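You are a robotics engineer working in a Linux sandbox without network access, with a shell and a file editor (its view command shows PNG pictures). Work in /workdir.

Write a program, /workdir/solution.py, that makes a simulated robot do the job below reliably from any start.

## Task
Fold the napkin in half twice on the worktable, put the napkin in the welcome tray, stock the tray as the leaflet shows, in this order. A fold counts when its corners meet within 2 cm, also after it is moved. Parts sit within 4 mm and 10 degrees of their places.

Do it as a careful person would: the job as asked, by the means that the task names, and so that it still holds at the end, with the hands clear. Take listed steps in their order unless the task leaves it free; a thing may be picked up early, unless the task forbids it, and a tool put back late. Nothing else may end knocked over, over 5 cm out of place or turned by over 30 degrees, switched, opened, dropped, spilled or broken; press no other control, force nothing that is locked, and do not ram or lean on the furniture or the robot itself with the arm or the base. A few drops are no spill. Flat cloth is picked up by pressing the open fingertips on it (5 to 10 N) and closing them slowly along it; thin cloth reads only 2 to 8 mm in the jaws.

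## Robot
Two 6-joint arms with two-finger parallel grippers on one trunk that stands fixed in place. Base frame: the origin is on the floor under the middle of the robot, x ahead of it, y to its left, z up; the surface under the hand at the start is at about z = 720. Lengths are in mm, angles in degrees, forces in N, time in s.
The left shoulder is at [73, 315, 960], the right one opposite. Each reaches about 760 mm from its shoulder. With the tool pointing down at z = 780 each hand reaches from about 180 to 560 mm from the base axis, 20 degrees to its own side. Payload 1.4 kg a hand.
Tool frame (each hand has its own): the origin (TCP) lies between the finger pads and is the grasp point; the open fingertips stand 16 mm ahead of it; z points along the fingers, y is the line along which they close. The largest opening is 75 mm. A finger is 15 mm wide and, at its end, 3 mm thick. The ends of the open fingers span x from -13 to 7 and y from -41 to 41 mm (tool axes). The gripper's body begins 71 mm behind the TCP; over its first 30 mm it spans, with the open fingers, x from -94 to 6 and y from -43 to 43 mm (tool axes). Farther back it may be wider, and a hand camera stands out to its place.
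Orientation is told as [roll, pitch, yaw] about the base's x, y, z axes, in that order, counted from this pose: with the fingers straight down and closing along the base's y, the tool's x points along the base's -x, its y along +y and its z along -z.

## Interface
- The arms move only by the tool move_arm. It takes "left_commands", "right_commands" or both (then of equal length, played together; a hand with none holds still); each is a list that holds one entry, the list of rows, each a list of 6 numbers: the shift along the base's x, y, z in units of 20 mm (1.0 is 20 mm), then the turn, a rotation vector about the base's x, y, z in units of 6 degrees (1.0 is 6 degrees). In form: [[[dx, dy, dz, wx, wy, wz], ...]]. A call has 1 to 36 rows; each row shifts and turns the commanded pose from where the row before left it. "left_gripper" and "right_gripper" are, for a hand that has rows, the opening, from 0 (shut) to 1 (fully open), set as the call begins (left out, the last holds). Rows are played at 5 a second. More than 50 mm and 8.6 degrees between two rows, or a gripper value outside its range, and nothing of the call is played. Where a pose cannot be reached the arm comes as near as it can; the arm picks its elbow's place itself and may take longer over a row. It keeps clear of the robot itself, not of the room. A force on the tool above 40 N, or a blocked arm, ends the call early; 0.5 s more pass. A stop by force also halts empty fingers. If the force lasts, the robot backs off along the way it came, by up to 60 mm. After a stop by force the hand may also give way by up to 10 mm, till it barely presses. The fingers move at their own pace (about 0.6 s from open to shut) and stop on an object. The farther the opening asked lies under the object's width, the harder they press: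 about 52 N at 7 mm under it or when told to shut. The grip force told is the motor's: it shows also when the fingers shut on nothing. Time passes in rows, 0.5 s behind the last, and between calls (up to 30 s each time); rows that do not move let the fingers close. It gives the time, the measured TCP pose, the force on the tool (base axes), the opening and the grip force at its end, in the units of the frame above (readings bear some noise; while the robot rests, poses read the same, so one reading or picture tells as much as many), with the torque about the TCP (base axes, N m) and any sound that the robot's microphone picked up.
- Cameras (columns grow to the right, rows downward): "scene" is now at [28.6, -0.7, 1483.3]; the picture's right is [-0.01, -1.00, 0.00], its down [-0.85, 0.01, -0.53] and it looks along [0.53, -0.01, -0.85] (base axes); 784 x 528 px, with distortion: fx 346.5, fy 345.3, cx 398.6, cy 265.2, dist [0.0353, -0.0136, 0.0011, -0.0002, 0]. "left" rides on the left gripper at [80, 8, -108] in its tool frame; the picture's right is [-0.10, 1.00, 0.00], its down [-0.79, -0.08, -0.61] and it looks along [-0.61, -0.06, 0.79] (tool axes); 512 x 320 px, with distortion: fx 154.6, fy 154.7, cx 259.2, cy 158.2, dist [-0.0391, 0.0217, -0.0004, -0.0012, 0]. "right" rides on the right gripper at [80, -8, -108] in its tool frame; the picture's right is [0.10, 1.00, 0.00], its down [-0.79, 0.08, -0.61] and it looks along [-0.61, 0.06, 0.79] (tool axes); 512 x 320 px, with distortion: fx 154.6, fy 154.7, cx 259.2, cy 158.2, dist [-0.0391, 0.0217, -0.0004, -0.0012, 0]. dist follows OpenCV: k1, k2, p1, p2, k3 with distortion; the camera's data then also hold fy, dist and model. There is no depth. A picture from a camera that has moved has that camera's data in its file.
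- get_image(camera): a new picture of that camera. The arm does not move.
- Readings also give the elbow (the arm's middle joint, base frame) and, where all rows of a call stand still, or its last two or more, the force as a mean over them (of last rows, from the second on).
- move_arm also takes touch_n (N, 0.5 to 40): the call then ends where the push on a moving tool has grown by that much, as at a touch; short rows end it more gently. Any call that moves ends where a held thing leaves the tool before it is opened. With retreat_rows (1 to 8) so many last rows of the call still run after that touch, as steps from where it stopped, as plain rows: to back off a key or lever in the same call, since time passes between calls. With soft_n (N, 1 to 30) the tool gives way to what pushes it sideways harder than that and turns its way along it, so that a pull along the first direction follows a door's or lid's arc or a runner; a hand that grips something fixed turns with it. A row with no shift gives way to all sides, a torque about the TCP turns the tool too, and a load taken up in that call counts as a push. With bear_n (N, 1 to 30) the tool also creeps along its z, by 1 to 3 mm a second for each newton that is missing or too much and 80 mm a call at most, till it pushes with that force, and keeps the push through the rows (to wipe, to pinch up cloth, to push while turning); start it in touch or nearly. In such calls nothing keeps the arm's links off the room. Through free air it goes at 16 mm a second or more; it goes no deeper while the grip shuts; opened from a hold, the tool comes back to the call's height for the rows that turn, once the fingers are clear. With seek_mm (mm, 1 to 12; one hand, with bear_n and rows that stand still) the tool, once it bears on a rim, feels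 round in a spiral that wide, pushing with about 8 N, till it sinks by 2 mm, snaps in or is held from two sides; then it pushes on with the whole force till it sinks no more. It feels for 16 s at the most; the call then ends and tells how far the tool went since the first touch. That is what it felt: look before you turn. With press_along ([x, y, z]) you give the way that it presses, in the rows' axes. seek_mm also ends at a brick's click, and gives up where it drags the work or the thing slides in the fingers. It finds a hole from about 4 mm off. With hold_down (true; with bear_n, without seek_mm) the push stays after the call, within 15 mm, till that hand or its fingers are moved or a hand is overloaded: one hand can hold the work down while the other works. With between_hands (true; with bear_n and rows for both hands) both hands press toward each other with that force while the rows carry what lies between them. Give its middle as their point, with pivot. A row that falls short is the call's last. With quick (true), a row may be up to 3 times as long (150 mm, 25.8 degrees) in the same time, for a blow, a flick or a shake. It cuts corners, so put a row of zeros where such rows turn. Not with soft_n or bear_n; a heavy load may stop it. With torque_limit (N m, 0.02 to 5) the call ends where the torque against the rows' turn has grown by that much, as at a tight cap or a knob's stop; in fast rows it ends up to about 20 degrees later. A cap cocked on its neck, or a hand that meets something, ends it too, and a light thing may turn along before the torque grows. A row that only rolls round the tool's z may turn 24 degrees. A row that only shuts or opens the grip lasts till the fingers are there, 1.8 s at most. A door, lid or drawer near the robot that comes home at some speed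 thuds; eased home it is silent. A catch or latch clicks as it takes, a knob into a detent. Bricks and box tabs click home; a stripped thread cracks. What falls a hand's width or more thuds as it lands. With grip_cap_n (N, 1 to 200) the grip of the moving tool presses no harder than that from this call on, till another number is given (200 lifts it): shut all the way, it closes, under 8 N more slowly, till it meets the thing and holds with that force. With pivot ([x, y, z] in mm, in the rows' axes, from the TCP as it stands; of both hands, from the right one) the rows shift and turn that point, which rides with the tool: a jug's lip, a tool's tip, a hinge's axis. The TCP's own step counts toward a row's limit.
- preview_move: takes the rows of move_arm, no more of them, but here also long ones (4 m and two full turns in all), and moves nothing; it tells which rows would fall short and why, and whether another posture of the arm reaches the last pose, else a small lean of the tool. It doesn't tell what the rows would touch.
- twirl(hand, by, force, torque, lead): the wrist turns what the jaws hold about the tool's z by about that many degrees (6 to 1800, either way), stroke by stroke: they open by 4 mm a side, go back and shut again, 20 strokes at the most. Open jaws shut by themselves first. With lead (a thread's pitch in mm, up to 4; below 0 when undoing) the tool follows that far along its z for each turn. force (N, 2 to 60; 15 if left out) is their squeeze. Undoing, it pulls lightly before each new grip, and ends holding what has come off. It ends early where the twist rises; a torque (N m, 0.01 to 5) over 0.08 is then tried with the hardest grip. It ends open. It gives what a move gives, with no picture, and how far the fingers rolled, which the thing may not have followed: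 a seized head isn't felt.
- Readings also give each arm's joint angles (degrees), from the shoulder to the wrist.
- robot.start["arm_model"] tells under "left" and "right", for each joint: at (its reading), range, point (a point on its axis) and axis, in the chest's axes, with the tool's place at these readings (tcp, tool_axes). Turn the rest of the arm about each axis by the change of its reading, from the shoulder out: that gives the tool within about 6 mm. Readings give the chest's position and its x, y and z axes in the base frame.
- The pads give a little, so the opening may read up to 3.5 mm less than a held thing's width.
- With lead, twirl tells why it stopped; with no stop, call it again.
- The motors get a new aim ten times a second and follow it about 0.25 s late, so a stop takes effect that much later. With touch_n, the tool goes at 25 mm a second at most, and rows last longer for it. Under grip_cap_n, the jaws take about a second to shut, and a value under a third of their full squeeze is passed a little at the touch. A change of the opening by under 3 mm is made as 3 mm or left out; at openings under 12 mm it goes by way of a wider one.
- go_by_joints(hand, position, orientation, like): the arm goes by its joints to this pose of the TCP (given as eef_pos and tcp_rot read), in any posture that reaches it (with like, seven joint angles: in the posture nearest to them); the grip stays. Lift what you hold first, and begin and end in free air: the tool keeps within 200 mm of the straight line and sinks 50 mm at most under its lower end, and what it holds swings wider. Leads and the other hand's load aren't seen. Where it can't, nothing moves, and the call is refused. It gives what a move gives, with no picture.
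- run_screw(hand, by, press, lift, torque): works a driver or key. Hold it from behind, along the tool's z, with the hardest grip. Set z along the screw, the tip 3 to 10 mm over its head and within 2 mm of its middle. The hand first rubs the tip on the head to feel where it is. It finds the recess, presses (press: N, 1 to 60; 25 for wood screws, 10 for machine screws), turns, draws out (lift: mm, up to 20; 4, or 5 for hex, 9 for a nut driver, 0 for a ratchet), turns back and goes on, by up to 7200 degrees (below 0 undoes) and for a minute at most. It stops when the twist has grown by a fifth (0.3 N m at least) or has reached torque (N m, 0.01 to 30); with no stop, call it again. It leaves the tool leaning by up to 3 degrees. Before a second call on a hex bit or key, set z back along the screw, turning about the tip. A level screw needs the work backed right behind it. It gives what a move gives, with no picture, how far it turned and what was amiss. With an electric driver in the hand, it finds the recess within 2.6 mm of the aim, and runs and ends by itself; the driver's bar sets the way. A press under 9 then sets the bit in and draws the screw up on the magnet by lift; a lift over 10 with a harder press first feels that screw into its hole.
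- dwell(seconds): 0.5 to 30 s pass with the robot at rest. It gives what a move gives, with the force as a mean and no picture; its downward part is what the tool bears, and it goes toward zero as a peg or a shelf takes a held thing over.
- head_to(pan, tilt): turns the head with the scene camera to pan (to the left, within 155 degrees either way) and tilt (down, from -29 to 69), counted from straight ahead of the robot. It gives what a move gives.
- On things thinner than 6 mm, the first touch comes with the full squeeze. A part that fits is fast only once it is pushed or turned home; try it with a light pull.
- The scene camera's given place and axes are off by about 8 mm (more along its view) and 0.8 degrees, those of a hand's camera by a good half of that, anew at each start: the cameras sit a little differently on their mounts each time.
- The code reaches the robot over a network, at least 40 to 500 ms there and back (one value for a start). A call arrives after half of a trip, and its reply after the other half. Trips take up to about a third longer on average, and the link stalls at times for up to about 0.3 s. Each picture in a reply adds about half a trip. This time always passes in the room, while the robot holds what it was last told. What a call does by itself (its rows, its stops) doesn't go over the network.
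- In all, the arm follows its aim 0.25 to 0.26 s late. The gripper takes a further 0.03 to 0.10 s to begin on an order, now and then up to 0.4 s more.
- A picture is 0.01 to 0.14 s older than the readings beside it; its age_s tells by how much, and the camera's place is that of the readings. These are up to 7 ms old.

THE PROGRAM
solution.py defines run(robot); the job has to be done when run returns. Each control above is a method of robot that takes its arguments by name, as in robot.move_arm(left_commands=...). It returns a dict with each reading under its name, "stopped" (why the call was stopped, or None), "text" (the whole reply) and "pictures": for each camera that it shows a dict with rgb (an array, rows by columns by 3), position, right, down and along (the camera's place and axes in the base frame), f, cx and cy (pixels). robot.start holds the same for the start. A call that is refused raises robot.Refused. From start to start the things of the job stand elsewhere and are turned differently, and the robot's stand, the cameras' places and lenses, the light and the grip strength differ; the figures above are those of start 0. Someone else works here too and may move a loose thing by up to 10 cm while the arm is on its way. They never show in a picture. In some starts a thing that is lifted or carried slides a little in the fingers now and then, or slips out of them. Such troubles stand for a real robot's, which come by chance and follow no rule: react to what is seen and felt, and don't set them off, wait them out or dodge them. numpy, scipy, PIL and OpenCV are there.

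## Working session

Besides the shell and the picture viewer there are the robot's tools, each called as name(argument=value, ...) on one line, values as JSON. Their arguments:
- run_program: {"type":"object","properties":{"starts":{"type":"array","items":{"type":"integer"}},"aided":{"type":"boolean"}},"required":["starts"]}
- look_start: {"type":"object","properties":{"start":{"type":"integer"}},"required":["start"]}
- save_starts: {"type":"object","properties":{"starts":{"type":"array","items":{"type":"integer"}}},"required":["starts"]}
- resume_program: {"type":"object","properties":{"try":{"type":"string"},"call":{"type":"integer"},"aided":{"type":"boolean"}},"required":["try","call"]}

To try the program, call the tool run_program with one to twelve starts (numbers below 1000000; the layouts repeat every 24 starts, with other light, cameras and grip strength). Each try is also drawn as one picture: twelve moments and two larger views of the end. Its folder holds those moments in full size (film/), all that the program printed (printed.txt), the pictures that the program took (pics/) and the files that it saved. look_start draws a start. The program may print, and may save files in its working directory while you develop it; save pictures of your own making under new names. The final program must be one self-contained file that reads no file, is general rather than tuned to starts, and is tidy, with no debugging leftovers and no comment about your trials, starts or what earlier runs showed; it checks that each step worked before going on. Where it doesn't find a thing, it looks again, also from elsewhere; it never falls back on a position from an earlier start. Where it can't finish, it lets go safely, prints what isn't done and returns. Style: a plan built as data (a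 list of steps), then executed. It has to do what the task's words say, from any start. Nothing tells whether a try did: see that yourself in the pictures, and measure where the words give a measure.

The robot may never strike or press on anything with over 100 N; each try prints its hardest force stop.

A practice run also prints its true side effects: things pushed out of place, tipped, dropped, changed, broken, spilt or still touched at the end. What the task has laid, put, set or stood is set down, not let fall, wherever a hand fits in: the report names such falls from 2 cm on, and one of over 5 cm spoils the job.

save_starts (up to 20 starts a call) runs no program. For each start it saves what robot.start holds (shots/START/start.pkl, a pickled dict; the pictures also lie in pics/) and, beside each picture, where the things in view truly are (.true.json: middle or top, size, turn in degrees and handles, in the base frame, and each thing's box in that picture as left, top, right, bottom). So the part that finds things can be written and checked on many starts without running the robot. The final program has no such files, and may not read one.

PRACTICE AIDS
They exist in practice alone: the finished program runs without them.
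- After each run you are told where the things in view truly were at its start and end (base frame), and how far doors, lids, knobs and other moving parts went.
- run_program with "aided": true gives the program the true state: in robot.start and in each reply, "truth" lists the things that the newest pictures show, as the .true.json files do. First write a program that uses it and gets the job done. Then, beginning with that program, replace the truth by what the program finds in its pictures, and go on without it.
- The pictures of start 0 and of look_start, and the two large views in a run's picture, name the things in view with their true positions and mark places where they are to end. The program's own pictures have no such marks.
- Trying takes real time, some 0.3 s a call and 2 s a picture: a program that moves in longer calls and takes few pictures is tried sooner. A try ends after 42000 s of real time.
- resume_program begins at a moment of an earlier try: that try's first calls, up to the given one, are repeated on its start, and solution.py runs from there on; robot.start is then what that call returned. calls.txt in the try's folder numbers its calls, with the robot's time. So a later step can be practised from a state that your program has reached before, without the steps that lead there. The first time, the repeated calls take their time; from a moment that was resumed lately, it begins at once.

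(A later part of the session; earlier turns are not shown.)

```bash
cd /workdir/dev; cat src/a_geometry.py src/b_table.py
```

```text
"""Folds the napkin twice, lays it in the welcome tray and stocks the tray as the leaflet shows.

Lengths are in mm. A pose is a pair (position, rotation matrix). The head camera, levelled on the
table's edges, gives a map of the table top. Hand pictures are matched to that map, which tells
where the soft arms truly are; all work is done in the frame of that map.
"""
import cmath
import copy
import itertools
import math
from dataclasses import dataclass, field, replace

import cv2
import numpy as np
from scipy import ndimage
from scipy.optimize import least_squares, minimize
from scipy.spatial.transform import Rotation

# ---------------------------------------------------------------- geometry

X, Y, Z = np.eye(3)
DOWN = np.diag([-1.0, 1.0, -1.0])
JOINTS = [0, 1, 3, 4, 5, 6]


class Trouble(Exception):
    """A step did not work out."""


def first(candidates, complaint):
    """The first candidate that is not None."""
    for candidate in candidates:
        if candidate is not None:
            return candidate
    raise Trouble(complaint)


def norm(v):
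    return math.sqrt(np.vdot(v, v))


def clamp(value, low=-1.0, high=1.0):
    return min(max(value, low), high)


def unit(v):
    v = np.asarray(v, float)
    return v / max(norm(v), 1e-9)


def flat(v):
    return np.array([v[0], v[1], 0.0])


def at_height(p, z):
    return np.array([p[0], p[1], z], float)


def heading(degrees):
    return np.array([np.cos(np.radians(degrees)), np.sin(np.radians(degrees)), 0.0])


def bearing(v):
    return float(np.degrees(np.arctan2(v[1], v[0])))


def wrap(degrees, period=360.0):
    return (degrees + period / 2) % period - period / 2


def turn(vector):
    return cv2.Rodrigues(np.asarray(vector, float))[0]


def turn_of(R):
    return Rotation.from_matrix(R).as_rotvec()


def angle_between(R, S):
    return float(np.degrees(np.arccos(np.clip((np.trace(R.T @ S) - 1) / 2, -1, 1))))


def tool(yaw, lean=0.0, roll=0.0):
    """Fingers down, the camera behind them as seen along `yaw`, the tips leaning ahead by `lean`."""
    return turn(math.radians(yaw) * Z) @ turn(-math.radians(lean) * Y) @ turn(math.radians(roll) * X) @ DOWN


def blend(a, b, t):
    return a[0] + t * (b[0] - a[0]), turn(t * turn_of(b[1] @ a[1].T)) @ a[1]


def shifted(pose, by):
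    return pose[0] + by, pose[1]


class Chain:
    """An arm's kinematics: a swing, three joints in an upright plane, a bend and a roll."""

    def __init__(self, model, chest):
        P = np.array(model['point'], float)[JOINTS] + chest
        A = np.array([unit(a) for a in np.array(model['axis'], float)[JOINTS]])
        p = np.array(model['tcp'], float) + chest
        R = Rotation.from_matrix(np.array(model['tool_axes']).T).as_matrix()
        for i, a in enumerate(np.radians(model['at'])[JOINTS]):
            back = turn(-a * A[i])
            P[i + 1:] = P[i] + (P[i + 1:] - P[i]) @ back.T
            A[i + 1:] = A[i + 1:] @ back.T
            p, R = P[i] + back @ (p - P[i]), back @ R
        P[1:, 1] = P[0, 1]
        P[5, 2] = P[4, 2]
        self.P, self.A, self.p, self.R = P, np.round(A), p, R
        self.links = [complex(b[2] - a[2], b[0] - a[0]) for a, b in ((P[1], P[2]), (P[2], P[3]), (P[3], P[5]))]
        self.low, self.high = np.radians(np.array(model['range'])[JOINTS]).T
        self.base = flat(P[0])

    def frames(self, q):
        """The tool's pose, and a point and the axis of each joint."""
        R, t = np.eye(3), np.zeros(3)
        P, A = np.zeros((6, 3)), np.zeros((6, 3))
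        for i in range(6):
            P[i], A[i] = R @ self.P[i] + t, R @ self.A[i]
            R = R @ turn(q[i] * self.A[i])
            t = P[i] - R @ self.P[i]
        return R @ self.p + t, R @ self.R, P, A

    def pose(self, q):
        return self.frames(q)[:2]

    def solve(self, pose, margin=2.0):
        """Joint angles for a pose, `margin` degrees inside their ranges (the elbow thrice that); None if there are none."""
        R = pose[1] @ self.R.T
        wrist = pose[0] + R @ (self.P[5] - self.p)
        swing = math.atan2(wrist[1] - self.base[1], wrist[0] - self.base[0])
        M = turn(-swing * Z) @ R
        s = self.A[4][0]
        pitch, bend, roll = math.atan2(s * M[0, 1], s * M[2, 1]), math.acos(clamp(M[1, 1])), math.atan2(s * M[1, 0], -s * M[1, 2])
        upper, fore, hand = self.links
        aim = complex(wrist[2] - self.P[1][2], math.hypot(*(wrist - self.base)[:2]) + self.base[0] - self.P[1][0])
        aim -= hand * cmath.exp(1j * pitch)
        cosine = (abs(aim) ** 2 - abs(upper) ** 2 - abs(fore) ** 2) / (2 * abs(upper * fore))
        elbow = math.acos(clamp(cosine)) - cmath.phase(fore / upper)
        shoulder = cmath.phase(aim / (upper + fore * cmath.exp(1j * elbow)))
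        q = np.array([swing * self.A[0][2], shoulder, elbow, math.remainder(pitch - shoulder - elbow, math.tau), bend, roll])
        room = math.radians(margin)
        inside = (q >= self.low + room).all() and (q <= self.high - room).all() and elbow >= self.low[2] + 3 * room
        return q if inside and abs(cosine) < 1 else None


class View:
    """A picture with its camera."""

    def __init__(self, picture):
        self.rgb = picture['rgb']
        self.p = np.array(picture['position'], float)
        axes = np.array([picture['right'], picture['down'], picture['along']], float)
        self.R = Rotation.from_matrix(axes.T).as_matrix()
        self.K = np.array([[picture['f'], 0, picture['cx']], [0, picture['fy'], picture['cy']], [0, 0, 1.0]])
        self.dist = np.array(picture['dist'], float)

    def placed(self, p, R):
        view = copy.copy(self)
        view.p, view.R = p, R
        return view

    def moved(self, shift, spin=np.zeros(3)):
        return self.placed(self.p + shift, turn(spin) @ self.R)

    def project(self, points):
        c = (np.asarray(points, float) - self.p) @ self.R
        z = np.maximum(c[..., 2], 1e-3)
        x, y = np.clip(c[..., 0] / z, -3, 3), np.clip(c[..., 1] / z, -3, 3)
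        k1, k2, p1, p2 = self.dist[:4]
        r2 = np.minimum(x * x + y * y, 4.0)
        g = 1 + k1 * r2 + k2 * r2 * r2
        u = x * g + 2 * p1 * x * y + p2 * (r2 + 2 * x * x)
        v = y * g + p1 * (r2 + 2 * y * y) + 2 * p2 * x * y
        return np.stack([u * self.K[0, 0] + self.K[0, 2], v * self.K[1, 1] + self.K[1, 2]], -1)

    def rays(self, uv):
        uv = np.asarray(uv, float)
        n = cv2.undistortPointsIter(uv.reshape(-1, 1, 2), self.K, self.dist, None, None, (3, 20, 1e-6)).reshape(-1, 2)
        return (np.c_[n, np.ones(len(n))] @ self.R.T).reshape(uv.shape[:-1] + (3,))

    def on_plane(self, uv, z):
        d = self.rays(uv)
        return self.p + d * ((z - self.p[2]) / d[..., 2:])

    def shows(self, uv, pad=2):
        h, w = self.rgb.shape[:2]
        return (uv[..., 0] > pad) & (uv[..., 0] < w - 1 - pad) & (uv[..., 1] > pad) & (uv[..., 1] < h - 1 - pad)


def sample(image, uv):
    grid = uv.astype(np.float32) if uv.ndim == 3 else uv.astype(np.float32).reshape(1, -1, 2)
    out = cv2.remap(image, grid[..., 0], grid[..., 1], cv2.INTER_LINEAR, borderMode=cv2.BORDER_REPLICATE)
    return out.reshape(uv.shape[:-1] + image.shape[2:])


def blur(image, sigma):
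    return cv2.GaussianBlur(np.asarray(image, np.float32), (0, 0), sigma)


def local_mean(image, mask, sigma):
    return blur(image * mask, sigma) / (blur(mask, sigma) + 1e-6)


def logs(rgb):
    return np.log(rgb.astype(np.float32) + 8)


def disc(radius):
    return cv2.getStructuringElement(cv2.MORPH_ELLIPSE, (2 * radius + 1, 2 * radius + 1))


def grow(mask, radius):
    return cv2.dilate(mask.astype(np.uint8), disc(radius)) > 0


def shrink(mask, radius):
    return cv2.erode(mask.astype(np.uint8), disc(radius)) > 0
# ---------------------------------------------------------------- the table as a map

TABLE_Z = 720.0
TABLE_SIZE = np.array([800.0, 1230.0])
TABLE_THICK = 25.0
CELL = 2.0


def find_edge(view, middle, out, half, search):
    """Pixels on the straight edge near `middle` at which wood ends towards `out`."""
    along = np.cross(out, Z)
    s, t = np.arange(-search, search + 1.0), np.linspace(-half, half, 90)
    columns = np.arange(len(t))
    uv = view.project(middle + s[:, None, None] * out + t[None, :, None] * along)
    light = blur(logs(view.rgb)[..., :2].mean(-1), 0.6)
    drop = -np.gradient(blur(sample(light, uv), 0.8), axis=0) * view.shows(uv)
    yellow = blur(sample(view.rgb[..., 1].astype(np.float32) - view.rgb[..., 2], uv), 2)
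    merit = np.clip(drop, 0, 0.06) * np.clip(np.roll(yellow, 12, axis=0) / 45, 0, 1) ** 2
    lines = np.concatenate([np.clip(np.arange(len(s))[:, None] + np.round(slope * t).astype(int), 0, len(s) - 1)
                            for slope in np.linspace(-0.06, 0.06, 49)])
    rows = np.clip(lines[merit[lines, columns].sum(1).argmax()] + np.arange(-4, 5)[:, None], 0, len(s) - 1)
    w = np.maximum(drop[rows, columns], 0) ** 3
    good = w.max(0) > 0.012 ** 3
    if good.sum() < 5:
        raise Trouble('an edge of the table is not seen')
    at = (w * s[rows]).sum(0)[good] / w.sum(0)[good]
    return view.project(middle + at[:, None] * out + t[good, None] * along)


def level_on_table(view):
    """The head's view, corrected so that the table has its true shape, and the table's middle."""
    deep, wide = TABLE_SIZE
    under = TABLE_Z - TABLE_THICK
    near = find_edge(view, np.array([280, 0, under]), -X, 480, 120)
    x = np.median(view.on_plane(near, under)[:, 0])
    right = find_edge(view, np.array([x + deep / 2, -wide / 2 - 20, TABLE_Z]), -Y, deep / 2 - 20, 220)
    y = np.median(view.on_plane(right, TABLE_Z)[:, 1])
    left = find_edge(view, np.array([x + deep / 2, y + wide, TABLE_Z]), Y, deep / 2 - 20, 50)
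    far = find_edge(view, np.array([x + deep, y + 220, TABLE_Z]), X, 180, 50)
    edges = [(near, under, 0, -deep / 2, 1.0), (right, TABLE_Z, 1, -wide / 2, 1.0),
             (left, TABLE_Z, 1, wide / 2, 1.0), (far, TABLE_Z, 0, deep / 2, 3.0)]

    def gaps(a):
        v = view.moved(a[:3], np.radians(a[3:6]))
        spin = turn(np.radians(a[8]) * Z)
        return [(((v.on_plane(uv, z) - flat(a[6:8])) @ spin)[:, k] - at) / spread for uv, z, k, at, spread in edges]

    a = np.r_[np.zeros(6), x + deep / 2, y + wide / 2, 0]
    for loss in ('soft_l1', 'cauchy'):
        a = least_squares(lambda a: np.concatenate(gaps(a) + [a[:3] / 8, a[3:6] / 0.7, a[8:] / 0.3]),
                          a, loss=loss, f_scale=1.5).x
    if min((np.abs(g) < 1.5).sum() for g in gaps(a)[:3]) < 45 or abs(a[2]) > 45 or norm(a[3:6]) > 3.5:
        raise Trouble("the table's edges do not fit together")
    return view.moved(a[:3], np.radians(a[3:6])), a[6:8]


def bare_wood(rgb, seen):
    """Where a picture from above shows wood, knots included."""
    L = logs(rgb)
    red, yellow, light = blur(L[..., 0] - L[..., 1], 0.8), blur(L[..., 1] - L[..., 2], 0.8), L[..., 1]
    warm = seen & (yellow > 0.2) & (red > -0.05) & (light > 4.0)
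    if warm.sum() < 50:
        return warm
    red0, yellow0 = np.median(red[warm]), np.median(yellow[warm])
    wood = seen & (np.abs(red - red0) < 0.16) & (np.abs(yellow - yellow0) < 0.2) & (light > 3.8)
    _, labels, stats, _ = cv2.connectedComponentsWithStats((~wood).astype(np.uint8))
    for i in np.flatnonzero(stats[:, 4] < 330):
        left, top, w, h = stats[i, :4]
        box = np.s_[top:top + h, left:left + w]
        spot = labels[box] == i
        r = red[box][spot]
        if i and r.mean() > red0 and r.max() < red0 + 0.6 and yellow[box][spot].min() > 0.1 and seen[box][spot].all():
            wood[box] |= spot
    return shrink(wood, 2)


def grain(light, mask, fine, coarse):
    """The wood's pattern, free of shadows and exposure."""
    m = mask.astype(np.float32)

    def mean(a, sigma):
        return blur(a * m, sigma) / (blur(m, sigma) + 1e-4)

    band = (mean(light, fine) - mean(light, coarse)) * m
    return band / np.sqrt(mean(band * band, 3 * coarse) + 0.012 ** 2)


def brightness(rgb):
    return logs(rgb)[..., 1:].mean(-1)


class TableMap:
    """The table top from straight above."""

    def __init__(self, middle):
        self.low, self.high = middle - TABLE_SIZE / 2, middle + TABLE_SIZE / 2
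        x, y = np.meshgrid(*[np.arange(a, b - 1e-6, CELL) for a, b in zip(self.low, self.high)], indexing='ij')
        self.points = np.stack([x, y, np.full(x.shape, TABLE_Z)], -1)
        self.light = np.zeros(x.shape, np.float32)
        self.known = np.zeros(x.shape, bool)

    def add(self, view, covered):
        """Takes in the bare wood of a head picture where the map has none yet."""
        uv = view.project(self.points)
        rgb = sample(view.rgb.astype(np.float32), uv)
        bare = bare_wood(rgb, view.shows(uv)) & ~covered
        bare[:3] = bare[-3:] = bare[:, :3] = bare[:, -3:] = False
        light, both = brightness(rgb), bare & self.known
        light += blur((self.light - light) * both, 12) / (blur(both, 12) + 1e-4)
        self.light = np.where(self.known, self.light, light)
        self.known |= bare

    def locate(self, view, covered, search):
        """A hand's view moved to where it fits the map, how well it fits and the spread of its pose."""
        reach = min(2.3 * (view.p[2] - TABLE_Z), 420)
        (i, j), n = ((view.p[:2] - self.low) / CELL).astype(int), int(reach / CELL)
        box = np.s_[max(i - n, 0):max(i + n, 0), max(j - n, 0):max(j + n, 0)]
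        P, light = self.points[box], self.light[box]
        if min(light.shape) < 20:
            return view, 0.0, None
        usable = self.known[box] & ~covered[box] & (np.linalg.norm(P[..., :2] - view.p[:2], axis=-1) < reach)
        rgb = view.rgb.astype(np.float32)
        coloured = shrink(np.ptp(cv2.blur(rgb, (3, 3)), axis=-1) > 22, 2).astype(np.float32)

        def from_above(v, image, k=1):
            uv = v.project(P[::k, ::k])
            return sample(image, uv), v.shows(uv) & ((P[::k, ::k] - v.p) @ v.R[:, 2] > 20) & (sample(coloured, uv) > 0.9)

        if search:
            pad, soft, tries = 8, blur(brightness(rgb), 0.8), []
            target = np.pad(grain(cv2.blur(light, (2, 2))[::2, ::2], usable[::2, ::2], 0.8, 4), pad)
            back = -134 * view.R[:, 2]
            for spin in np.radians(list(itertools.product(np.arange(-6, 7, 2), repeat=3))):
                v = view.moved(turn(spin) @ back - back, spin)
                pattern = np.clip(grain(*from_above(v, soft, 2), 0.8, 4), -2, 2)
                _, top, _, at = cv2.minMaxLoc(cv2.matchTemplate(target, pattern, cv2.TM_CCORR))
                tries.append((top, v.moved((flat(at[::-1]) - flat([pad, pad])) * 2 * CELL)))
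            view = max(tries, key=lambda t: t[0])[1]
        for fine, coarse, rounds in ((2.5, 10, 5), (1.2, 5, 8)):
            image, seen = from_above(view, rgb)
            wood = bare_wood(image, seen) & usable
            use = shrink(wood, 1)
            if use.sum() < 400:
                return view, 0.0, None
            a = grain(light, wood, fine, coarse)
            for _ in range(rounds):
                b = grain(brightness(from_above(view, rgb)[0]), wood, fine, coarse)
                gx, gy = (g[use] for g in np.gradient((a + b) / 2, CELL))
                d = (P - view.p)[use]
                n = np.c_[gx, gy, -(gx * d[:, 0] + gy * d[:, 1]) / d[:, 2]]
                J, e = np.c_[n, np.cross(d, n)], (b - a)[use]
                w = 1 / (1 + (blur((b - a) ** 2, 4)[use] / 0.4) ** 2) / (1 + e * e)
                H = (J * w[:, None]).T @ J + np.diag([0.3, 0.3, 0.3, 3e3, 3e3, 3e3])
                step = np.linalg.solve(H, J.T @ (w * e))
                view = view.moved(step[:3], step[3:])
                if norm(step[:3]) < 0.1:
                    break
        fit = (a * b)[use].mean() / np.sqrt((a * a)[use].mean() * (b * b)[use].mean())
        return view, float(fit), 20 * np.linalg.inv(H)
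```

```bash
cd /workdir/dev; cat src/c_arms.py src/d_room.py src/e_tray.py
```

```text
# ---------------------------------------------------------------- the arms

FULL_OPENING = 75.0
TIP = 16.0
SHORT = 'a hand fell short of its way'
# A joint stops this far short of its command, held by friction.
SLACK = np.radians([0.33, 1.12, 0.88, 0.7, 0.56, 0.62])
# In small steps: how far it stops short after turning back, how far it slips on when it does not,
# and the scatter of both.
SLACK_BACK = np.radians([0.24, 1.04, 0.82, 0.62, 0.55, 0.55])
SLIP = np.radians([0.02, 0.03, 0.17, 0.14, 0.08, 0.15])
SCATTER_BACK = np.radians([0.11, 0.33, 0.28, 0.2, 0.14, 0.16])
SCATTER_ON = np.radians([0.11, 0.15, 0.2, 0.2, 0.16, 0.15])
# How far a joint gives way, in radians for a newton millimetre.
GIVE = np.radians([0.72, 0.72, 0.72, 3.0, 3.2, 3.0]) / 1000
# The outlines of the two fingertips in the right hand's picture, in pixels from their apexes,
# and where such an apex is on the tool.
TIP_OUTLINES = [np.array([[-1, 4.3], [-3.2, 4.6], [-6.8, 8.1], [-17.2, 20], [-27.7, 28], [-1.1, 28], [-0.2, 20], [-0.2, 4.6]]),
                np.array([[1.3, 4.3], [-0.5, 4.6], [-1.8, 8.3], [-3.2, 12.3], [-3.6, 28], [23.3, 28], [15.3, 20], [3.1, 4.6]])]
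TIP_APEXES = np.array([[8.4, -38.8, 17.8], [8.4, 38.8, 17.8]])
# Spheres (x, y, z, radius) in the tool's frame: a shut finger, and the rest of the hand with its camera.
FINGER = np.array([[x, r, z, r] for z, back, r in ((14, 2, 2), (7, -8, 2.3), (0, -14, 2.8), (-10, -22, 3.5), (-20, -29, 4.5),
                                                  (-32, -38, 6), (-46, -58, 8), (-60, -80, 11))
                   for x in np.linspace(back, 7 - r, int((7 - back) / (2 * r + 3)) + 2)])
HAND = np.array([[x, y, -87, 17] for x in (-78, -44, -10) for y in (-28, 0, 28)]
                + [[-44, 0, -125, 40], [-66, 0, -166, 42], [-22, 0, -166, 42], [-44, 0, -205, 45]]
                + [[25, 0, -135, 12], [55, 0, -125, 12], [86, 0, -116, 21]])


def find_tip(image, outline, expected):
    """The pixel of a fingertip's apex, dark before a bright ground, and how well it matches."""
    apex = np.array([27 if outline[:, 0].mean() < 0 else 16, 4])
    shape = np.zeros((30 * 8, 44 * 8), np.uint8)
    cv2.fillPoly(shape, [np.round((outline + apex + 0.5) * 8 - 0.5).astype(np.int32)], 255)
    shape = blur(cv2.resize(shape, (44, 30), interpolation=cv2.INTER_AREA), 0.9)
    u, v = np.round(expected - apex - 14).astype(int)
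    score = cv2.matchTemplate(-np.clip(image[v:v + 58, u:u + 72], 70, 160), shape, cv2.TM_CCOEFF_NORMED)
    _, top, _, at = cv2.minMaxLoc(cv2.resize(score, None, fx=10, fy=10, interpolation=cv2.INTER_CUBIC))
    return np.array([u, v]) + apex + (np.array(at) - 4.5) / 10, top


class Arm:
    """One arm: its readings, and what the pictures have taught about where it truly is."""

    def __init__(self, name, start):
        self.name, self.side = name, (1 if name == 'left' else -1)
        self.chain = Chain(start['arm_model'][name], np.array(start['chest position']))
        self.update(start)
        self.lag = np.zeros(6)
        camera = View(start['pictures'][name])
        p, R = self.read
        self.camera = camera.placed(R.T @ (camera.p - p), R.T @ camera.R)
        self.mount = np.zeros(3)
        self.backdrops, self.tips = [], [(None, 0.0)] * 2
        self.fixes = []
        self.weights = None

    def update(self, reply):
        roll, pitch, yaw = reply[self.name + '_tcp_rot']
        self.read = np.array(reply[self.name + '_eef_pos'], float), tool(yaw, -pitch, roll)
        q = np.radians(reply[self.name + '_joint angles'])[JOINTS]
        exact = self.chain.solve(self.read, -3)
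        self.q = exact if exact is not None and np.abs(exact - q).max() < 0.01 else q
        self.opening = reply[self.name + '_opening']
        self.squeeze = reply[self.name + '_finger_force']
        self.force = np.array(reply[self.name + '_contact_force'], float)

    def fit_mount(self, rgb):
        """Shifts the camera on the tool so that the open fingertips are where its pictures show them."""
        self.backdrops.append(rgb[..., 0].astype(np.float32))
        images = self.backdrops[-1], np.percentile(self.backdrops, 85, axis=0).astype(np.float32)
        outlines = TIP_OUTLINES if self.side < 0 else [o * [-1, 1] for o in TIP_OUTLINES[::-1]]
        for i, expected in enumerate(self.camera.project(TIP_APEXES)):
            found = [find_tip(image, outlines[i], expected) for image in images]
            self.tips[i] = max(found + [self.tips[i]], key=lambda tip: tip[1])
        if self.tip_match > 0.8:
            tips = np.array([uv for uv, _ in self.tips])
            self.mount = least_squares(lambda m: np.r_[(self.camera.moved(m).project(TIP_APEXES) - tips).ravel() / 0.3, m / 5],
                                       np.zeros(3)).x
            self.weights = None

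    @property
    def tip_match(self):
        return min(match for _, match in self.tips)

    def _features(self, pose):
        return np.concatenate([pose[0] / 220, pose[1][:, 2] / 0.9, pose[1][:, 0] / 2.0])

    def _plane(self, pose):
        return turn(np.radians(bearing(pose[0] - self.chain.base)) * Z)

    @staticmethod
    def _kernel(a, b):
        d = ((a[:, None] - b[None]) ** 2).sum(-1)
        parts = np.stack([np.ones_like(d), np.exp(-d / 2), np.exp(-d / 0.08)])
        spread = np.array([[6, 7, 0.8]] * 3 + [np.radians([3.5, 1.0, 0.12])] * 3)
        return np.tensordot(spread ** 2, parts, 1)

    def _learn(self):
        """Gaussian-process regression of the true pose's offset from the read one."""
        fixes, offsets, noise = self.fixes[-80:], [], []
        for age, (read, seen, spread) in enumerate(fixes[::-1]):
            R = seen.R @ self.camera.R.T
            lever = -R @ (self.camera.p + self.mount)
            S = self._plane(read).T
            offsets.append(np.r_[S @ (seen.p + lever - read[0]), S @ turn_of(R @ read[1].T)])
            T = np.block([[S, S @ np.cross(np.eye(3), lever).T], [np.zeros((3, 3)), S]])
            stale = np.r_[[1.0] * 3, np.radians([0.15] * 3)] * min(age, 1)
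            noise.append(np.diag(T @ spread @ T.T) * (1 if age else 0.3) + stale ** 2)
        self.places = np.array([self._features(read) for read, _, _ in fixes[::-1]])
        K = self._kernel(self.places, self.places)
        self.weights = np.array([np.linalg.solve(K[k] + np.diag(np.array(noise)[:, k]), np.array(offsets)[:, k])
                                 for k in range(6)])

    def _offset(self, read):
        if not self.fixes:
            return np.zeros(3), np.eye(3)
        if self.weights is None:
            self._learn()
        e = (self._kernel(self._features(read)[None], self.places)[:, 0] * self.weights).sum(1)
        S = self._plane(read)
        return S @ e[:3], turn(S @ e[3:])

    def to_true(self, read):
        shift, spin = self._offset(read)
        return read[0] + shift, spin @ read[1]

    def to_read(self, pose):
        read = pose
        for _ in range(3):
            shift, spin = self._offset(read)
            read = pose[0] - shift, spin.T @ pose[1]
        return read

    @property
    def pose(self):
        return self.to_true(self.read)

    def joints(self, pose, margin=3.0):
        return self.chain.solve(self.to_read(pose), margin)

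    def view_from(self, pose, view):
        return view.placed(pose[0] + pose[1] @ (self.camera.p + self.mount), pose[1] @ self.camera.R)

    def shape(self, q, opening):
        """Spheres that fill the hand and the forearm: their middles and radii."""
        read_p, read_R, P, _ = self.chain.frames(q)
        p, R = self.to_true((read_p, read_R))
        fingers = FINGER + [0, opening / 2, 0, 0]
        hand = np.vstack([fingers, fingers * [1, -1, 1, 1], HAND])
        forearm = P[3] + np.linspace(0, 1, 7)[:, None] * (P[2] - P[3])
        return np.vstack([p + hand[:, :3] @ R.T, forearm]), np.r_[hand[:, 3], [48.0] * 7]

    def along_line(self, *poses):
        """The joints' track for straight moves through the poses."""
        track, a = [self.q], self.pose
        for b in poses:
            n = int(max(norm(b[0] - a[0]) / 20, angle_between(a[1], b[1]) / 6)) + 1
            for t in np.arange(1, n + 1) / n:
                q = self.joints(blend(a, b, t), 4.0 if t < 1 else 1.0)
                if q is not None:
                    track.extend(np.linspace(track[-1], q, int(np.abs(q - track[-1]).max() / 0.2) + 2)[1:])
            if q is None:
                raise Trouble(f'the {self.name} hand cannot reach {b[0].round()}')
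            a = b
        return np.array(track)

    def along_joints(self, *stops):
        """The joints' track for even turns through the given joint angles."""
        track = [self.q]
        for q in stops:
            track.extend(np.linspace(track[-1], q, int(np.abs(q - track[-1]).max() / 0.08) + 2)[1:])
        return np.array(track)

    def effort(self, track, pace):
        """For each point of a track, the rows that it takes to get there."""
        poses = [self.chain.pose(q) for q in track]
        steps = [max(norm(b[0] - a[0]) / pace, angle_between(a[1], b[1]) / min(6.0, 0.3 * pace), 1e-6)
                 for a, b in zip(poses, poses[1:])]
        return np.r_[0, np.cumsum(steps)]

    def commands(self, track, pressing, bear):
        """The joint commands that make the joints follow a track in spite of their friction, with the force `bear` on the way."""
        lead = self.lag if pressing else np.clip(self.lag - self.strain(track[0], bear), -1.35 * SLACK, 1.35 * SLACK)
        held, commands = track[0].copy(), [track[0] + self.lag]
        for q in track[1:]:
            moving = np.abs(q - held) > np.radians(0.04)
            way = np.sign(q - held)
            lead = np.where(moving & (way * lead < 0.7 * SLACK), way * SLACK, lead)
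            held = np.where(moving, q, held)
            commands.append(np.clip(q + lead + self.strain(q, bear), self.chain.low + 0.004, self.chain.high - 0.004))
        return np.array(commands)

    def strain(self, q, force):
        """How far the joint commands must lead for the tool to push with a force."""
        if force is None:
            return 0.0
        at, _, P, A = self.chain.frames(q)
        return GIVE * (np.cross(A, at - P) @ force)

    def fine_command(self, goal, stiffness):
        """The joint command for a last small correction. Only joints that do more good than harm take part."""
        p, R = self.to_read(goal)
        at, Rat, P, A = self.chain.frames(self.q)
        J = np.vstack([np.cross(A, at - P).T, A.T]) * stiffness[:, None]
        e = np.r_[p - at, turn_of(R @ Rat.T)] * stiffness
        choices = []
        for used in itertools.product((False, True), repeat=6):
            K = J * used
            step = np.linalg.solve(K.T @ K + 300 * np.eye(6), K.T @ e)
            onward = step * self.lag > 0.6 * SLACK_BACK * np.abs(step)
            scatter = K * np.where(onward, SCATTER_ON, SCATTER_BACK)
            choices.append((norm(e - K @ step) ** 2 + 0.7 * (scatter ** 2).sum(), step, onward))
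        _, step, onward = min(choices, key=lambda c: c[0])
        way = np.sign(step)
        back = way * (SLACK_BACK + 0.5 * np.clip(way * self.lag + SLACK_BACK, -0.006, 0.002))
        lead = np.where(onward, self.lag - way * np.minimum(SLIP, 0.5 * np.abs(step)), back)
        return self.q + step + np.where(step == 0, self.lag, lead)


def resampled(track, marks, at):
    return np.array([np.interp(at, marks, column) for column in track.T]).T


def rows_between(poses):
    return np.array([np.r_[(b[0] - a[0]) / 20, np.degrees(turn_of(b[1] @ a[1].T)) / 6] for a, b in zip(poses, poses[1:])])


class Body:
    """The robot: moves in true poses, and pictures with their true cameras."""

    def __init__(self, robot):
        self.robot = robot
        self.left, self.right = Arm('left', robot.start), Arm('right', robot.start)
        self.arms = (self.left, self.right)

    def call(self, control, **arguments):
        try:
            reply = getattr(self.robot, control)(**arguments)
        except self.robot.Refused as refusal:
            raise Trouble(f'{control} was refused: {refusal}')
        if 'left_eef_pos' in reply:
            for arm in self.arms:
                arm.update(reply)
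        return reply

    def picture(self, camera):
        return View(self.call('get_image', camera=camera)['pictures'][camera])

    def play(self, tracks, pace=35.0, rest=1, grips=None, push=None, bear=None, pressing=False, loaded=False, **options):
        """Plays joint tracks together, at about `pace` mm a row. Returns why they ended early, if they did.

        The forces in `push` are built up in the rows of `rest`. With `pressing` a push that the hands already exert is kept.
        `loaded` hands may be held back by what they touch.
        """
        efforts = {arm: arm.effort(track, pace) for arm, track in tracks.items()}
        n = int(np.ceil(1.2 * max(e[-1] for e in efforts.values())))
        t = np.linspace(0, 1, n + 1)
        t = np.r_[t - 0.1 * np.sin(2 * np.pi * t) * min(1, 6 / n), np.ones(rest)]
        paths = {arm: resampled(track, efforts[arm], t * efforts[arm][-1]) for arm, track in tracks.items()}
        commands = {arm: arm.commands(path, pressing, bear) for arm, path in paths.items()}
        if push is not None:
            for arm, c in commands.items():
                c[-rest:] += np.linspace(0, 1, rest + 1)[1:, None] * arm.strain(tracks[arm][-1], push[arm])
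        while True:
            rows = {arm: rows_between([arm.chain.pose(q) for q in c]) for arm, c in commands.items()}
            too_long = np.flatnonzero(np.any([(np.linalg.norm(r[:, :3], axis=1) > 2.4) | (np.linalg.norm(r[:, 3:], axis=1) > 1.4)
                                              for r in rows.values()], axis=0))
            if not len(too_long):
                break
            commands = {arm: np.insert(c, too_long + 1, (c[too_long] + c[too_long + 1]) / 2, axis=0) for arm, c in commands.items()}
        count = len(next(iter(rows.values())))
        for part in np.array_split(np.arange(count), (count + 35) // 36):
            arguments = {arm.name + '_commands': [r[part].tolist()] for arm, r in rows.items()}
            arguments.update({arm.name + '_gripper': float(np.clip(g / FULL_OPENING, 0, 1)) for arm, g in (grips or {}).items()})
            reply = self.call('move_arm', **arguments, **options)
            if reply['stopped'] or 'out of reach' in reply['text']:
                for arm in tracks:
                    arm.lag = np.zeros(6)
                return reply['stopped'] or SHORT
        for arm in tracks:
            arm.lag = commands[arm][-1] - arm.q
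            if not pressing and not loaded and bear is None:
                steps = np.diff(paths[arm][max(n - 4, 0):n + 1], axis=0)
                last = steps.sum(0)
                sure = (np.abs(last) > np.radians(1.0)) & (np.abs(steps).sum(0) < 1.01 * np.abs(last))
                give = np.radians(0.3)
                middle, half = np.where(sure, np.sign(last) * SLACK, 0), np.where(sure, give, SLACK + give)
                arm.lag = np.clip(arm.lag, middle - half, middle + half)
        return None

    def follow(self, tracks, **options):
        """Plays joint tracks that have to run to about their end."""
        why = self.play(tracks, **options)
        if why and (why != SHORT or any(norm(arm.chain.pose(track[-1])[0] - arm.read[0]) > 25 for arm, track in tracks.items())):
            raise Trouble(why)

    def move(self, ways, **options):
        """Straight moves through poses, for one arm or both."""
        self.follow({arm: arm.along_line(*poses) for arm, poses in ways.items()}, **options)

    def settle(self, goals, within=1.0, rounds=4, upright=0.5, degrees=1.5):
        """Small moves until the hands are at their goals. `upright` weighs errors in height."""
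        stiffness = np.r_[1, 1, upright, [np.degrees(within / degrees)] * 3]
        for _ in range(rounds):
            errors = {arm: np.r_[goal[0] - arm.pose[0], turn_of(goal[1] @ arm.pose[1].T)] * stiffness
                      for arm, goal in goals.items()}
            commands = {arm: arm.fine_command(goals[arm], stiffness) for arm, e in errors.items()
                        if max(norm(e[:3]), norm(e[3:])) > within}
            arguments = {}
            for arm, command in commands.items():
                path = np.linspace(arm.q + arm.lag, command, 3)
                if np.abs(path[-1] - path[0]).max() > 1e-4:
                    rows = rows_between([arm.chain.pose(q) for q in path[[0, 1, 2, 2]]])
                    arguments[arm.name + '_commands'] = [rows.tolist()]
            if not arguments:
                return
            stopped = self.call('move_arm', **arguments)['stopped']
            for arm, command in commands.items():
                arm.lag = np.zeros(6) if stopped else np.clip(command - arm.q, -2 * SLACK, 2 * SLACK)

    def grip(self, openings, rows=2, **options):
        arguments = {}
        for arm, opening in openings.items():
            arguments[arm.name + '_commands'] = [[[0.0] * 6] * rows]
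            arguments[arm.name + '_gripper'] = float(np.clip(opening / FULL_OPENING, 0, 1))
        return self.call('move_arm', **arguments, **options)

    def look(self, arm, table, covered):
        """A hand's picture with its true camera. Its match with the map teaches the arm where it is."""
        given = self.picture(arm.name)
        R = given.R @ arm.camera.R.T
        read = given.p - R @ arm.camera.p, R
        if arm.opening > FULL_OPENING - 0.5 and len(arm.backdrops) < 16:
            arm.fit_mount(given.rgb)
        guess = arm.view_from(arm.to_true(read), given)
        settled = len(arm.fixes) > 2
        view, fit, spread = table.locate(guess, covered, not arm.fixes)
        if arm.fixes and fit < 0.6 and not settled:
            view, fit, spread = table.locate(guess, covered, True)
        close = norm(view.p - guess.p) < 25 and angle_between(view.R, guess.R) < 3
        self.last_fit = fit, view, guess, spread
        if fit > 0.62 and (close or not settled or fit > 0.8):
            arm.fixes.append((read, view, spread * (0.3 / (1.1 - fit)) ** -2))
            arm.weights = None
        return arm.view_from(arm.to_true(read), given)
# ---------------------------------------------------------------- solids and clearances


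@dataclass
class Solid:
    """A box, or a cylinder along its own z."""
    centre: np.ndarray
    axes: np.ndarray
    half: np.ndarray
    round: bool = False

    def distance(self, points):
        c = np.abs((points - self.centre) @ self.axes)
        d = np.stack([np.hypot(c[..., 0], c[..., 1]), c[..., 2]], -1) - self.half[1:] if self.round else c - self.half
        return np.linalg.norm(np.maximum(d, 0), axis=-1) + np.minimum(d.max(-1), 0)

    def corners(self):
        return self.centre + (np.array(list(itertools.product((-1, 1), repeat=3))) * self.half) @ self.axes.T


def block(low, high):
    return Solid((np.array(low) + high) / 2, np.eye(3), (np.array(high) - low) / 2)


def furniture(table):
    """The robot's platform and the cabinets beside the table."""
    (near, right), (_, left) = table.low, table.high
    return [block([-300, -430, 600], [186, 430, 872]),
            block([near + 280, left, 600], [1500, 1500, 865]), block([near + 280, -1500, 600], [1500, right, 865])]


def clearance(spheres, solids):
    middles, radii = spheres
    return min([(solid.distance(middles) - radii).min() for solid in solids], default=1e3)


def gap_between(a, b):
    return (np.linalg.norm(a[0][:, None] - b[0][None], axis=-1) - a[1][:, None] - b[1][None]).min()


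def hidden(view, table, solids):
    """The cells of the map that solids hide from a camera."""
    mask = np.zeros(table.known.shape, np.uint8)
    for solid in solids:
        d = solid.corners() - view.p
        cells = ((view.p + d * (TABLE_Z - view.p[2]) / d[:, 2:])[:, :2] - table.low) / CELL
        cv2.fillConvexPoly(mask, cv2.convexHull(np.round(cells[:, ::-1]).astype(np.int32)), 1)
    return mask > 0
# ---------------------------------------------------------------- the tray

TRAY_HALF = np.array([114.0, 178.0])
RIM = 8.0
RIM_Z = 748.0
BED_Z = 726.0
BED_LONG = 214.0


@dataclass
class Tray:
    """The welcome tray. In its own axes x runs along the rack's rows and y points to the rack."""
    centre: np.ndarray
    yaw: float

    @property
    def axes(self):
        return turn(np.radians(self.yaw) * Z)

    def at(self, x, y, z):
        return at_height(self.centre + self.axes @ [x, y, 0], z)

    @property
    def bed(self):
        return self.at(0, RIM + BED_LONG / 2 - TRAY_HALF[1], BED_Z)

    def solids(self):
        w, h = TRAY_HALF
        boxes = [(-w, RIM - w, -h, h), (w - RIM, w, -h, h), (-w, w, -h, RIM - h), (-w, w, RIM + BED_LONG - h, h)]
        return [Solid(self.at((a + b) / 2, (c + d) / 2, (TABLE_Z + RIM_Z) / 2), self.axes, np.array([b - a, d - c, RIM_Z - TABLE_Z]) / 2)
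                for a, b, c, d in boxes]
```

```bash
cd /workdir/dev; cat src/g_cloth.py src/k_hands.py
```

```text
# ---------------------------------------------------------------- seeing the napkin

NAPKIN = 288.0
CHECK = 27.0


@dataclass
class Bend:
    """A convex bend of an outline: its point, the ways along the outline from it, and its angle."""
    point: np.ndarray
    ahead: np.ndarray
    behind: np.ndarray
    angle: float
    index: int

    @property
    def inward(self):
        return heading(bearing(self.ahead) + self.angle / 2)

    @property
    def hold(self):
        """Where to pinch it, and the hand's yaw."""
        inset = np.clip(19 / np.tan(np.radians(self.angle / 2)), 15, 38)
        return self.point + inset * self.inward, bearing(self.inward)


@dataclass
class Cloth:
    """The napkin's outline on the table, counter-clockwise, a point every two millimetres.

    `weave` holds, for each point, four times the direction of the checks beside it as a complex number.
    """
    outline: np.ndarray
    weave: np.ndarray
    mask: np.ndarray
    points: np.ndarray = None
    redness: np.ndarray = None

    def phase(self, point, across):
        """How far a point lies beyond the middle of the nearest red stripe, counted along `across`."""
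        d = self.points - point
        weights = np.exp(-(d @ across / 20) ** 2 / 2 - (d @ np.cross(Z, across) / 25) ** 2 / 2)
        return -np.angle((weights * self.redness) @ np.exp(2j * np.pi * (d @ across) / CHECK)) * CHECK / (2 * np.pi)

    def on_border(self, points, across):
        """The points moved along `across` onto the nearest border between a red and a white stripe."""
        phases = np.array([self.phase(point, across) for point in points])
        border = np.sign(np.sin(2 * np.pi * phases / CHECK).sum()) * CHECK / 4
        return [point + wrap(border - phase, CHECK) * across for point, phase in zip(points, phases)]

    @property
    def area(self):
        return cv2.contourArea(self.outline[:, :2].astype(np.float32))

    @property
    def middle(self):
        m = cv2.moments(self.outline[:, :2].astype(np.float32))
        return np.array([m['m10'] / m['m00'], m['m01'] / m['m00'], TABLE_Z])

    def corners(self):
        """The corners of the four straight sides that fit the outline best: near right, far right, far left, near left."""
        box = cv2.boxPoints(cv2.minAreaRect(self.outline[:, :2].astype(np.float32))).astype(float)
        box = np.c_[box, np.full(4, TABLE_Z)]
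        box = box[np.argsort([bearing(p - box.mean(0)) for p in box])]
        sides, tangents = [], np.roll(self.outline, -2, axis=0) - np.roll(self.outline, 2, axis=0)
        for a, b in zip(box, np.roll(box, -1, axis=0)):
            u = unit(b - a)
            n = np.cross(Z, u)
            s, d = (self.outline - a) @ u, (self.outline - a) @ n
            near = (np.abs(s / norm(b - a) - 0.5) < 0.42) & (d < 0.4 * np.abs((box - a) @ n).max()) & (tangents @ u > 6.5)
            slope, offset = np.polyfit(s[near], d[near], 1) if near.sum() > 5 else (0, 0)
            sides.append((a + offset * n, u + slope * n))
        return np.array([p + u * np.linalg.lstsq(np.c_[u, -v], q - p, rcond=None)[0][0]
                         for (p, u), (q, v) in zip(sides[-1:] + sides[:-1], sides)])

    def sides(self):
        """The lengths of the right, far, left and near side."""
        corners = self.corners()
        return np.linalg.norm(np.roll(corners, -1, axis=0) - corners, axis=1)

    def bluntness(self):
        """How far the outline stays from each corner."""
        return np.linalg.norm(self.corners()[:, None] - self.outline, axis=-1).min(1)

    def bends(self):
        n = 14
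        ahead, behind = (np.roll(self.outline, k, axis=0) - self.outline for k in (-n, n))
        angles = np.degrees(np.arctan2(np.cross(ahead, behind)[:, 2], (ahead * behind).sum(1))) % 360
        bends = []
        for i in np.flatnonzero((angles == ndimage.minimum_filter1d(angles, 2 * n + 1, mode='wrap')) & (angles < 165)):
            sides = [self.outline.take(i + way * np.arange(4, 24), axis=0, mode='wrap') for way in (1, -1)]
            u, v = (unit(side[10:].mean(0) - side[:10].mean(0)) for side in sides)
            along = np.linalg.lstsq(np.c_[u, -v], sides[1].mean(0) - sides[0].mean(0), rcond=None)[0][0]
            tip = sides[0].mean(0) + along * u - self.outline[i]
            bends.append(Bend(self.outline[i] + unit(tip) * min(norm(tip), 6), u, v, (bearing(v) - bearing(u)) % 360, i))
        return [bend for bend in bends if bend.angle < 165]

    def alignment(self, indices, way):
        """How well the checks beside these points of the outline follow a direction, from -1 to 1."""
        return (self.weave.take(indices, mode='wrap') * np.exp(-4j * np.radians(bearing(way)))).real.mean()

    def squareness(self, bend):
        """How much a bend looks like one of the napkin's own corners, from 0 to 1."""
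        steps = np.arange(4, 24)
        aligned = min(self.alignment(bend.index + steps, bend.ahead), self.alignment(bend.index - steps, bend.behind))
        return np.clip(aligned / 0.6, 0, 1) * np.clip((35 - abs(bend.angle - 88)) / 20, 0, 1)

    def hems(self):
        """Stretches of the outline between two bends as (merit, start, end). Long, straight ones along the checks are best."""
        found = []
        for a, b in itertools.permutations(self.bends(), 2):
            chord = b.point - a.point
            part = np.arange(a.index, a.index + (b.index - a.index) % len(self.outline)) % len(self.outline)
            if 110 < norm(chord) < 1.25 * NAPKIN and 2 * len(part) < 1.5 * norm(chord):
                off = np.abs((self.outline[part] - a.point) @ np.cross(Z, unit(chord)))
                merit = norm(chord) * (0.3 + 0.7 * self.alignment(part, chord)) - 2.5 * off.mean()
                merit += sum(50 * self.squareness(bend) - 0.4 * max(bend.angle - 100, 0) for bend in (a, b))
                found.append((merit - 3 * max(norm(chord) - NAPKIN - 14, 0), a, b))
        return sorted(found, key=lambda hem: -hem[0])

    def far_sides(self):
        """For a heap: pairs of bends, far enough apart for two hands, as (merit, right, left). The farthest are best."""
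        return [(2 * (a.point[0] + b.point[0]), a, b) for a, b in itertools.permutations(self.bends(), 2)
                if b.point[1] - a.point[1] > 105]


def find_cloth(view, table, ignored, height=TABLE_Z + 3):
    """The largest patch of red and white checks on the table, outside the `ignored` cells."""
    points = table.points + (height - TABLE_Z) * Z
    uv = view.project(points)
    L = logs(sample(view.rgb.astype(np.float32), uv))
    red, yellow = blur(L[..., 0] - L[..., 1], 0.5), blur(L[..., 1] - L[..., 2], 0.6)
    wood = table.known & view.shows(uv)
    paler = np.median(yellow[wood]) - yellow
    pale = (paler > 0.165) & (L.max(-1) > 3.7) & view.shows(uv) & ~ignored
    checks = shrink(pale & (red > np.median(red[wood]) + 0.3), 1)
    count, labels, stats, _ = cv2.connectedComponentsWithStats(shrink(grow(pale & grow(checks, 15), 1), 2).astype(np.uint8))
    if count < 2 or stats[1:, 4].max() * CELL ** 2 < 6000:
        raise Trouble('the napkin is not seen')
    core = ndimage.binary_fill_holes(grow(labels == 1 + stats[1:, 4].argmax(), 2) & pale)
    around = grow(core, 12) & ~grow(core, 6) & wood
    white = shrink(core, 1) & (red < local_mean(red, shrink(core, 1), 6))
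    level = local_mean(yellow, around, 8)
    share = (level - yellow) / np.maximum(level - local_mean(yellow, white, 6), 0.1)
    mask = ndimage.binary_fill_holes(shrink(core, 2) | grow(core, 5) & (share > 0.5) & ~ignored)
    mask = grow(shrink(mask, 1), 1)
    fine = cv2.resize(blur(mask, 0.8), None, fx=2, fy=2) > 0.5
    contour = max(cv2.findContours(fine.astype(np.uint8), cv2.RETR_EXTERNAL, cv2.CHAIN_APPROX_NONE)[0], key=len)[:, 0]
    line = table.low + (contour[:, ::-1] - 0.5) * CELL / 2
    line = ndimage.gaussian_filter1d(line, 1.5, axis=0, mode='wrap')
    if cv2.contourArea(line.astype(np.float32), True) < 0:
        line = line[::-1]
    marks = np.r_[0, np.cumsum(np.linalg.norm(np.diff(line, axis=0), axis=1))]
    line = resampled(line, marks, np.arange(0, marks[-1], 2))
    cells = tuple(np.clip((line - table.low) / CELL, 0, np.array(mask.shape) - 1).astype(int).T)
    inner = shrink(mask, 1)
    pattern = (red - local_mean(red, inner, 5)) * inner
    ways, power = np.arange(0, 180, 15), []
    for way in ways:
        phase = points @ heading(way) * 2 * np.pi / CHECK
        power.append(blur(blur(pattern * np.cos(phase), 6) ** 2 + blur(pattern * np.sin(phase), 6) ** 2, 4)[cells])
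    weave = np.exp(4j * np.radians(ways)) @ power / (np.sum(power, axis=0) + 1e-9)
    weave /= np.abs(weave) + 0.15
    return Cloth(np.c_[line, np.full(len(line), TABLE_Z)], weave, mask, table.points[inner], pattern[inner])
# ---------------------------------------------------------------- moving about

# The point of the shut fingers that touches the table.
NIB = np.array([5.0, 0.0, 13.0])
TRAVEL_Z = 880.0
ARM_GAP = 36.0


def nib_of(pose):
    return pose[0] + pose[1] @ NIB


def by_nib(point, R):
    return point - R @ NIB, R


class Worker:
    """The robot at its table: pictures, and ways through the room."""

    def __init__(self, robot):
        self.body = Body(robot)
        self.left, self.right = self.arms = self.body.arms
        self.head = self.table = self.covered = None

    def solids(self):
        return furniture(self.table) + self.things() if self.table else []

    def other(self, arm):
        return self.right if arm is self.left else self.left

    def leaned(self, arm, point, R, margin=7.0, least=-30, room=-1e3):
        """The pose with the nib at a point, leaned outward from `R` as little as reach and room allow."""
        axis = np.cross(unit(flat(point) - arm.chain.base), Z)
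        for lean in sorted(range(least, 90, 5), key=abs):
            pose = by_nib(point, turn(np.radians(lean) * axis) @ R)
            q = arm.joints(pose, margin=margin)
            if q is not None and (room < 0 or clearance(arm.shape(q, 30), self.solids()) > room):
                return pose
        raise Trouble(f'the {arm.name} hand cannot reach {point.round()}')

    @staticmethod
    def gap(poses, opening):
        """How far hands at these poses are from each other."""
        shapes = [arm.shape(arm.joints(pose, margin=1), opening) for arm, pose in poses.items()]
        return gap_between(*shapes) if len(shapes) > 1 else np.inf

    def raised(self, arm, pose, by):
        try:
            return self.leaned(arm, nib_of(pose) + by * Z, pose[1], 5.0, room=10.0)
        except Trouble:
            return self.leaned(arm, nib_of(pose) + by * Z, pose[1], 3.0)

    def tracks_apart(self, tracks):
        """Whether the arms keep clear of each other when they follow these tracks together."""
        shapes = []
        for arm in self.arms:
            track = tracks.get(arm, np.array([arm.q, arm.q]))
            marks = arm.effort(track, 40)
            shapes.append([arm.shape(q, arm.opening) for q in resampled(track, marks, np.linspace(0, marks[-1], 16))])
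        gaps = [gap_between(*two) for two in zip(*shapes)]
        return min(gaps) > min(ARM_GAP + 12, gaps[0], gaps[-1]) - 4

    def way_over(self, arm, goal, aside):
        """A joint track to a pose, over everything that stands on the table, that comes in from `aside` mm to the arm's side."""
        ends = [arm.pose, goal] + [self.leaned(arm, nib_of(goal) + aside * arm.side * Y, goal[1], 3.0)] * (aside > 0)
        for extra in (0, 40, 80, 130, 180):
            start, end, *beside = [self.raised(arm, pose, max(TRAVEL_Z + extra - nib_of(pose)[2], 0)) for pose in ends]
            over = arm.along_joints(*[arm.joints(pose, margin=1) for pose in (start, *beside, end)])
            if min(clearance(arm.shape(q, FULL_OPENING), self.solids()) for q in over[min(2, len(over) - 1)::2]) > 12:
                break
        down = [arm.joints(blend(end, goal, t), margin=1) for t in (0.5, 1)]
        return arm.along_joints(*over[1:], *[q for q in down if q is not None])

    def part_hands(self):
        """Moves the hands apart, one at a time, where they block each other."""
        for arm, attempt in itertools.product(self.arms, range(3)):
            other, moves = self.other(arm), []
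            for way in map(unit, itertools.product((-1, 0, 1), (0, arm.side), (0, 1))):
                pose = shifted(arm.pose, 35 * way)
                q = arm.joints(pose)
                if q is not None and way.any() and clearance(arm.shape(q, arm.opening), self.solids()) > 3:
                    moves.append((gap_between(arm.shape(q, arm.opening), other.shape(other.q, other.opening)), q))
            for _, q in sorted(moves, key=lambda move: -move[0])[:5]:
                if not self.body.play({arm: arm.along_joints(q)}, pace=15):
                    break

    def travel(self, goals, grips=None):
        try:
            self.go_over(goals, grips)
        except Trouble:
            self.part_hands()
            self.go_over(goals, grips)

    def go_over(self, goals, grips):
        """Takes hands to poses by their joints."""
        low = [arm for arm in goals if nib_of(arm.pose)[2] < TRAVEL_Z - 15]
        if low:
            self.body.move({arm: [self.raised(arm, arm.pose, TRAVEL_Z - nib_of(arm.pose)[2])] for arm in low}, rest=0)
        for aside in (0, 80, 160):
            tracks = {arm: self.way_over(arm, goal, aside) for arm, goal in goals.items()}
            if self.tracks_apart(tracks):
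                return self.body.follow(tracks, pace=40, grips=grips)
            for a, b in itertools.permutations(goals, 2):
                if self.tracks_apart({a: tracks[a]}) and self.tracks_apart({a: tracks[a][[-1, -1]], b: tracks[b]}):
                    for arm in (a, b):
                        self.body.follow({arm: tracks[arm]}, pace=40, grips=grips and {arm: grips[arm]})
                    return None
        self.body.move({arm: [self.leaned(arm, nib_of(arm.pose) + 120 * arm.side * Y, arm.pose[1], 3.0)] for arm in goals})
        self.body.follow({arm: self.way_over(arm, goal, 160) for arm, goal in goals.items()}, pace=40, grips=grips)

    def park(self, *arms):
        """Takes hands out of the head's view of the table."""
        goals = {arm: (np.array([150, arm.side * 555, 1000.0]), tool(arm.side * 70, 10)) for arm in arms or self.arms}
        goals = {arm: goal for arm, goal in goals.items() if norm(goal[0] - arm.pose[0]) > 40}
        if goals:
            self.travel(goals)

    def overview(self):
        return self.body.picture('scene').placed(self.head.p, self.head.R)

    def look(self, arm):
        return self.body.look(arm, self.table, self.covered)
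```

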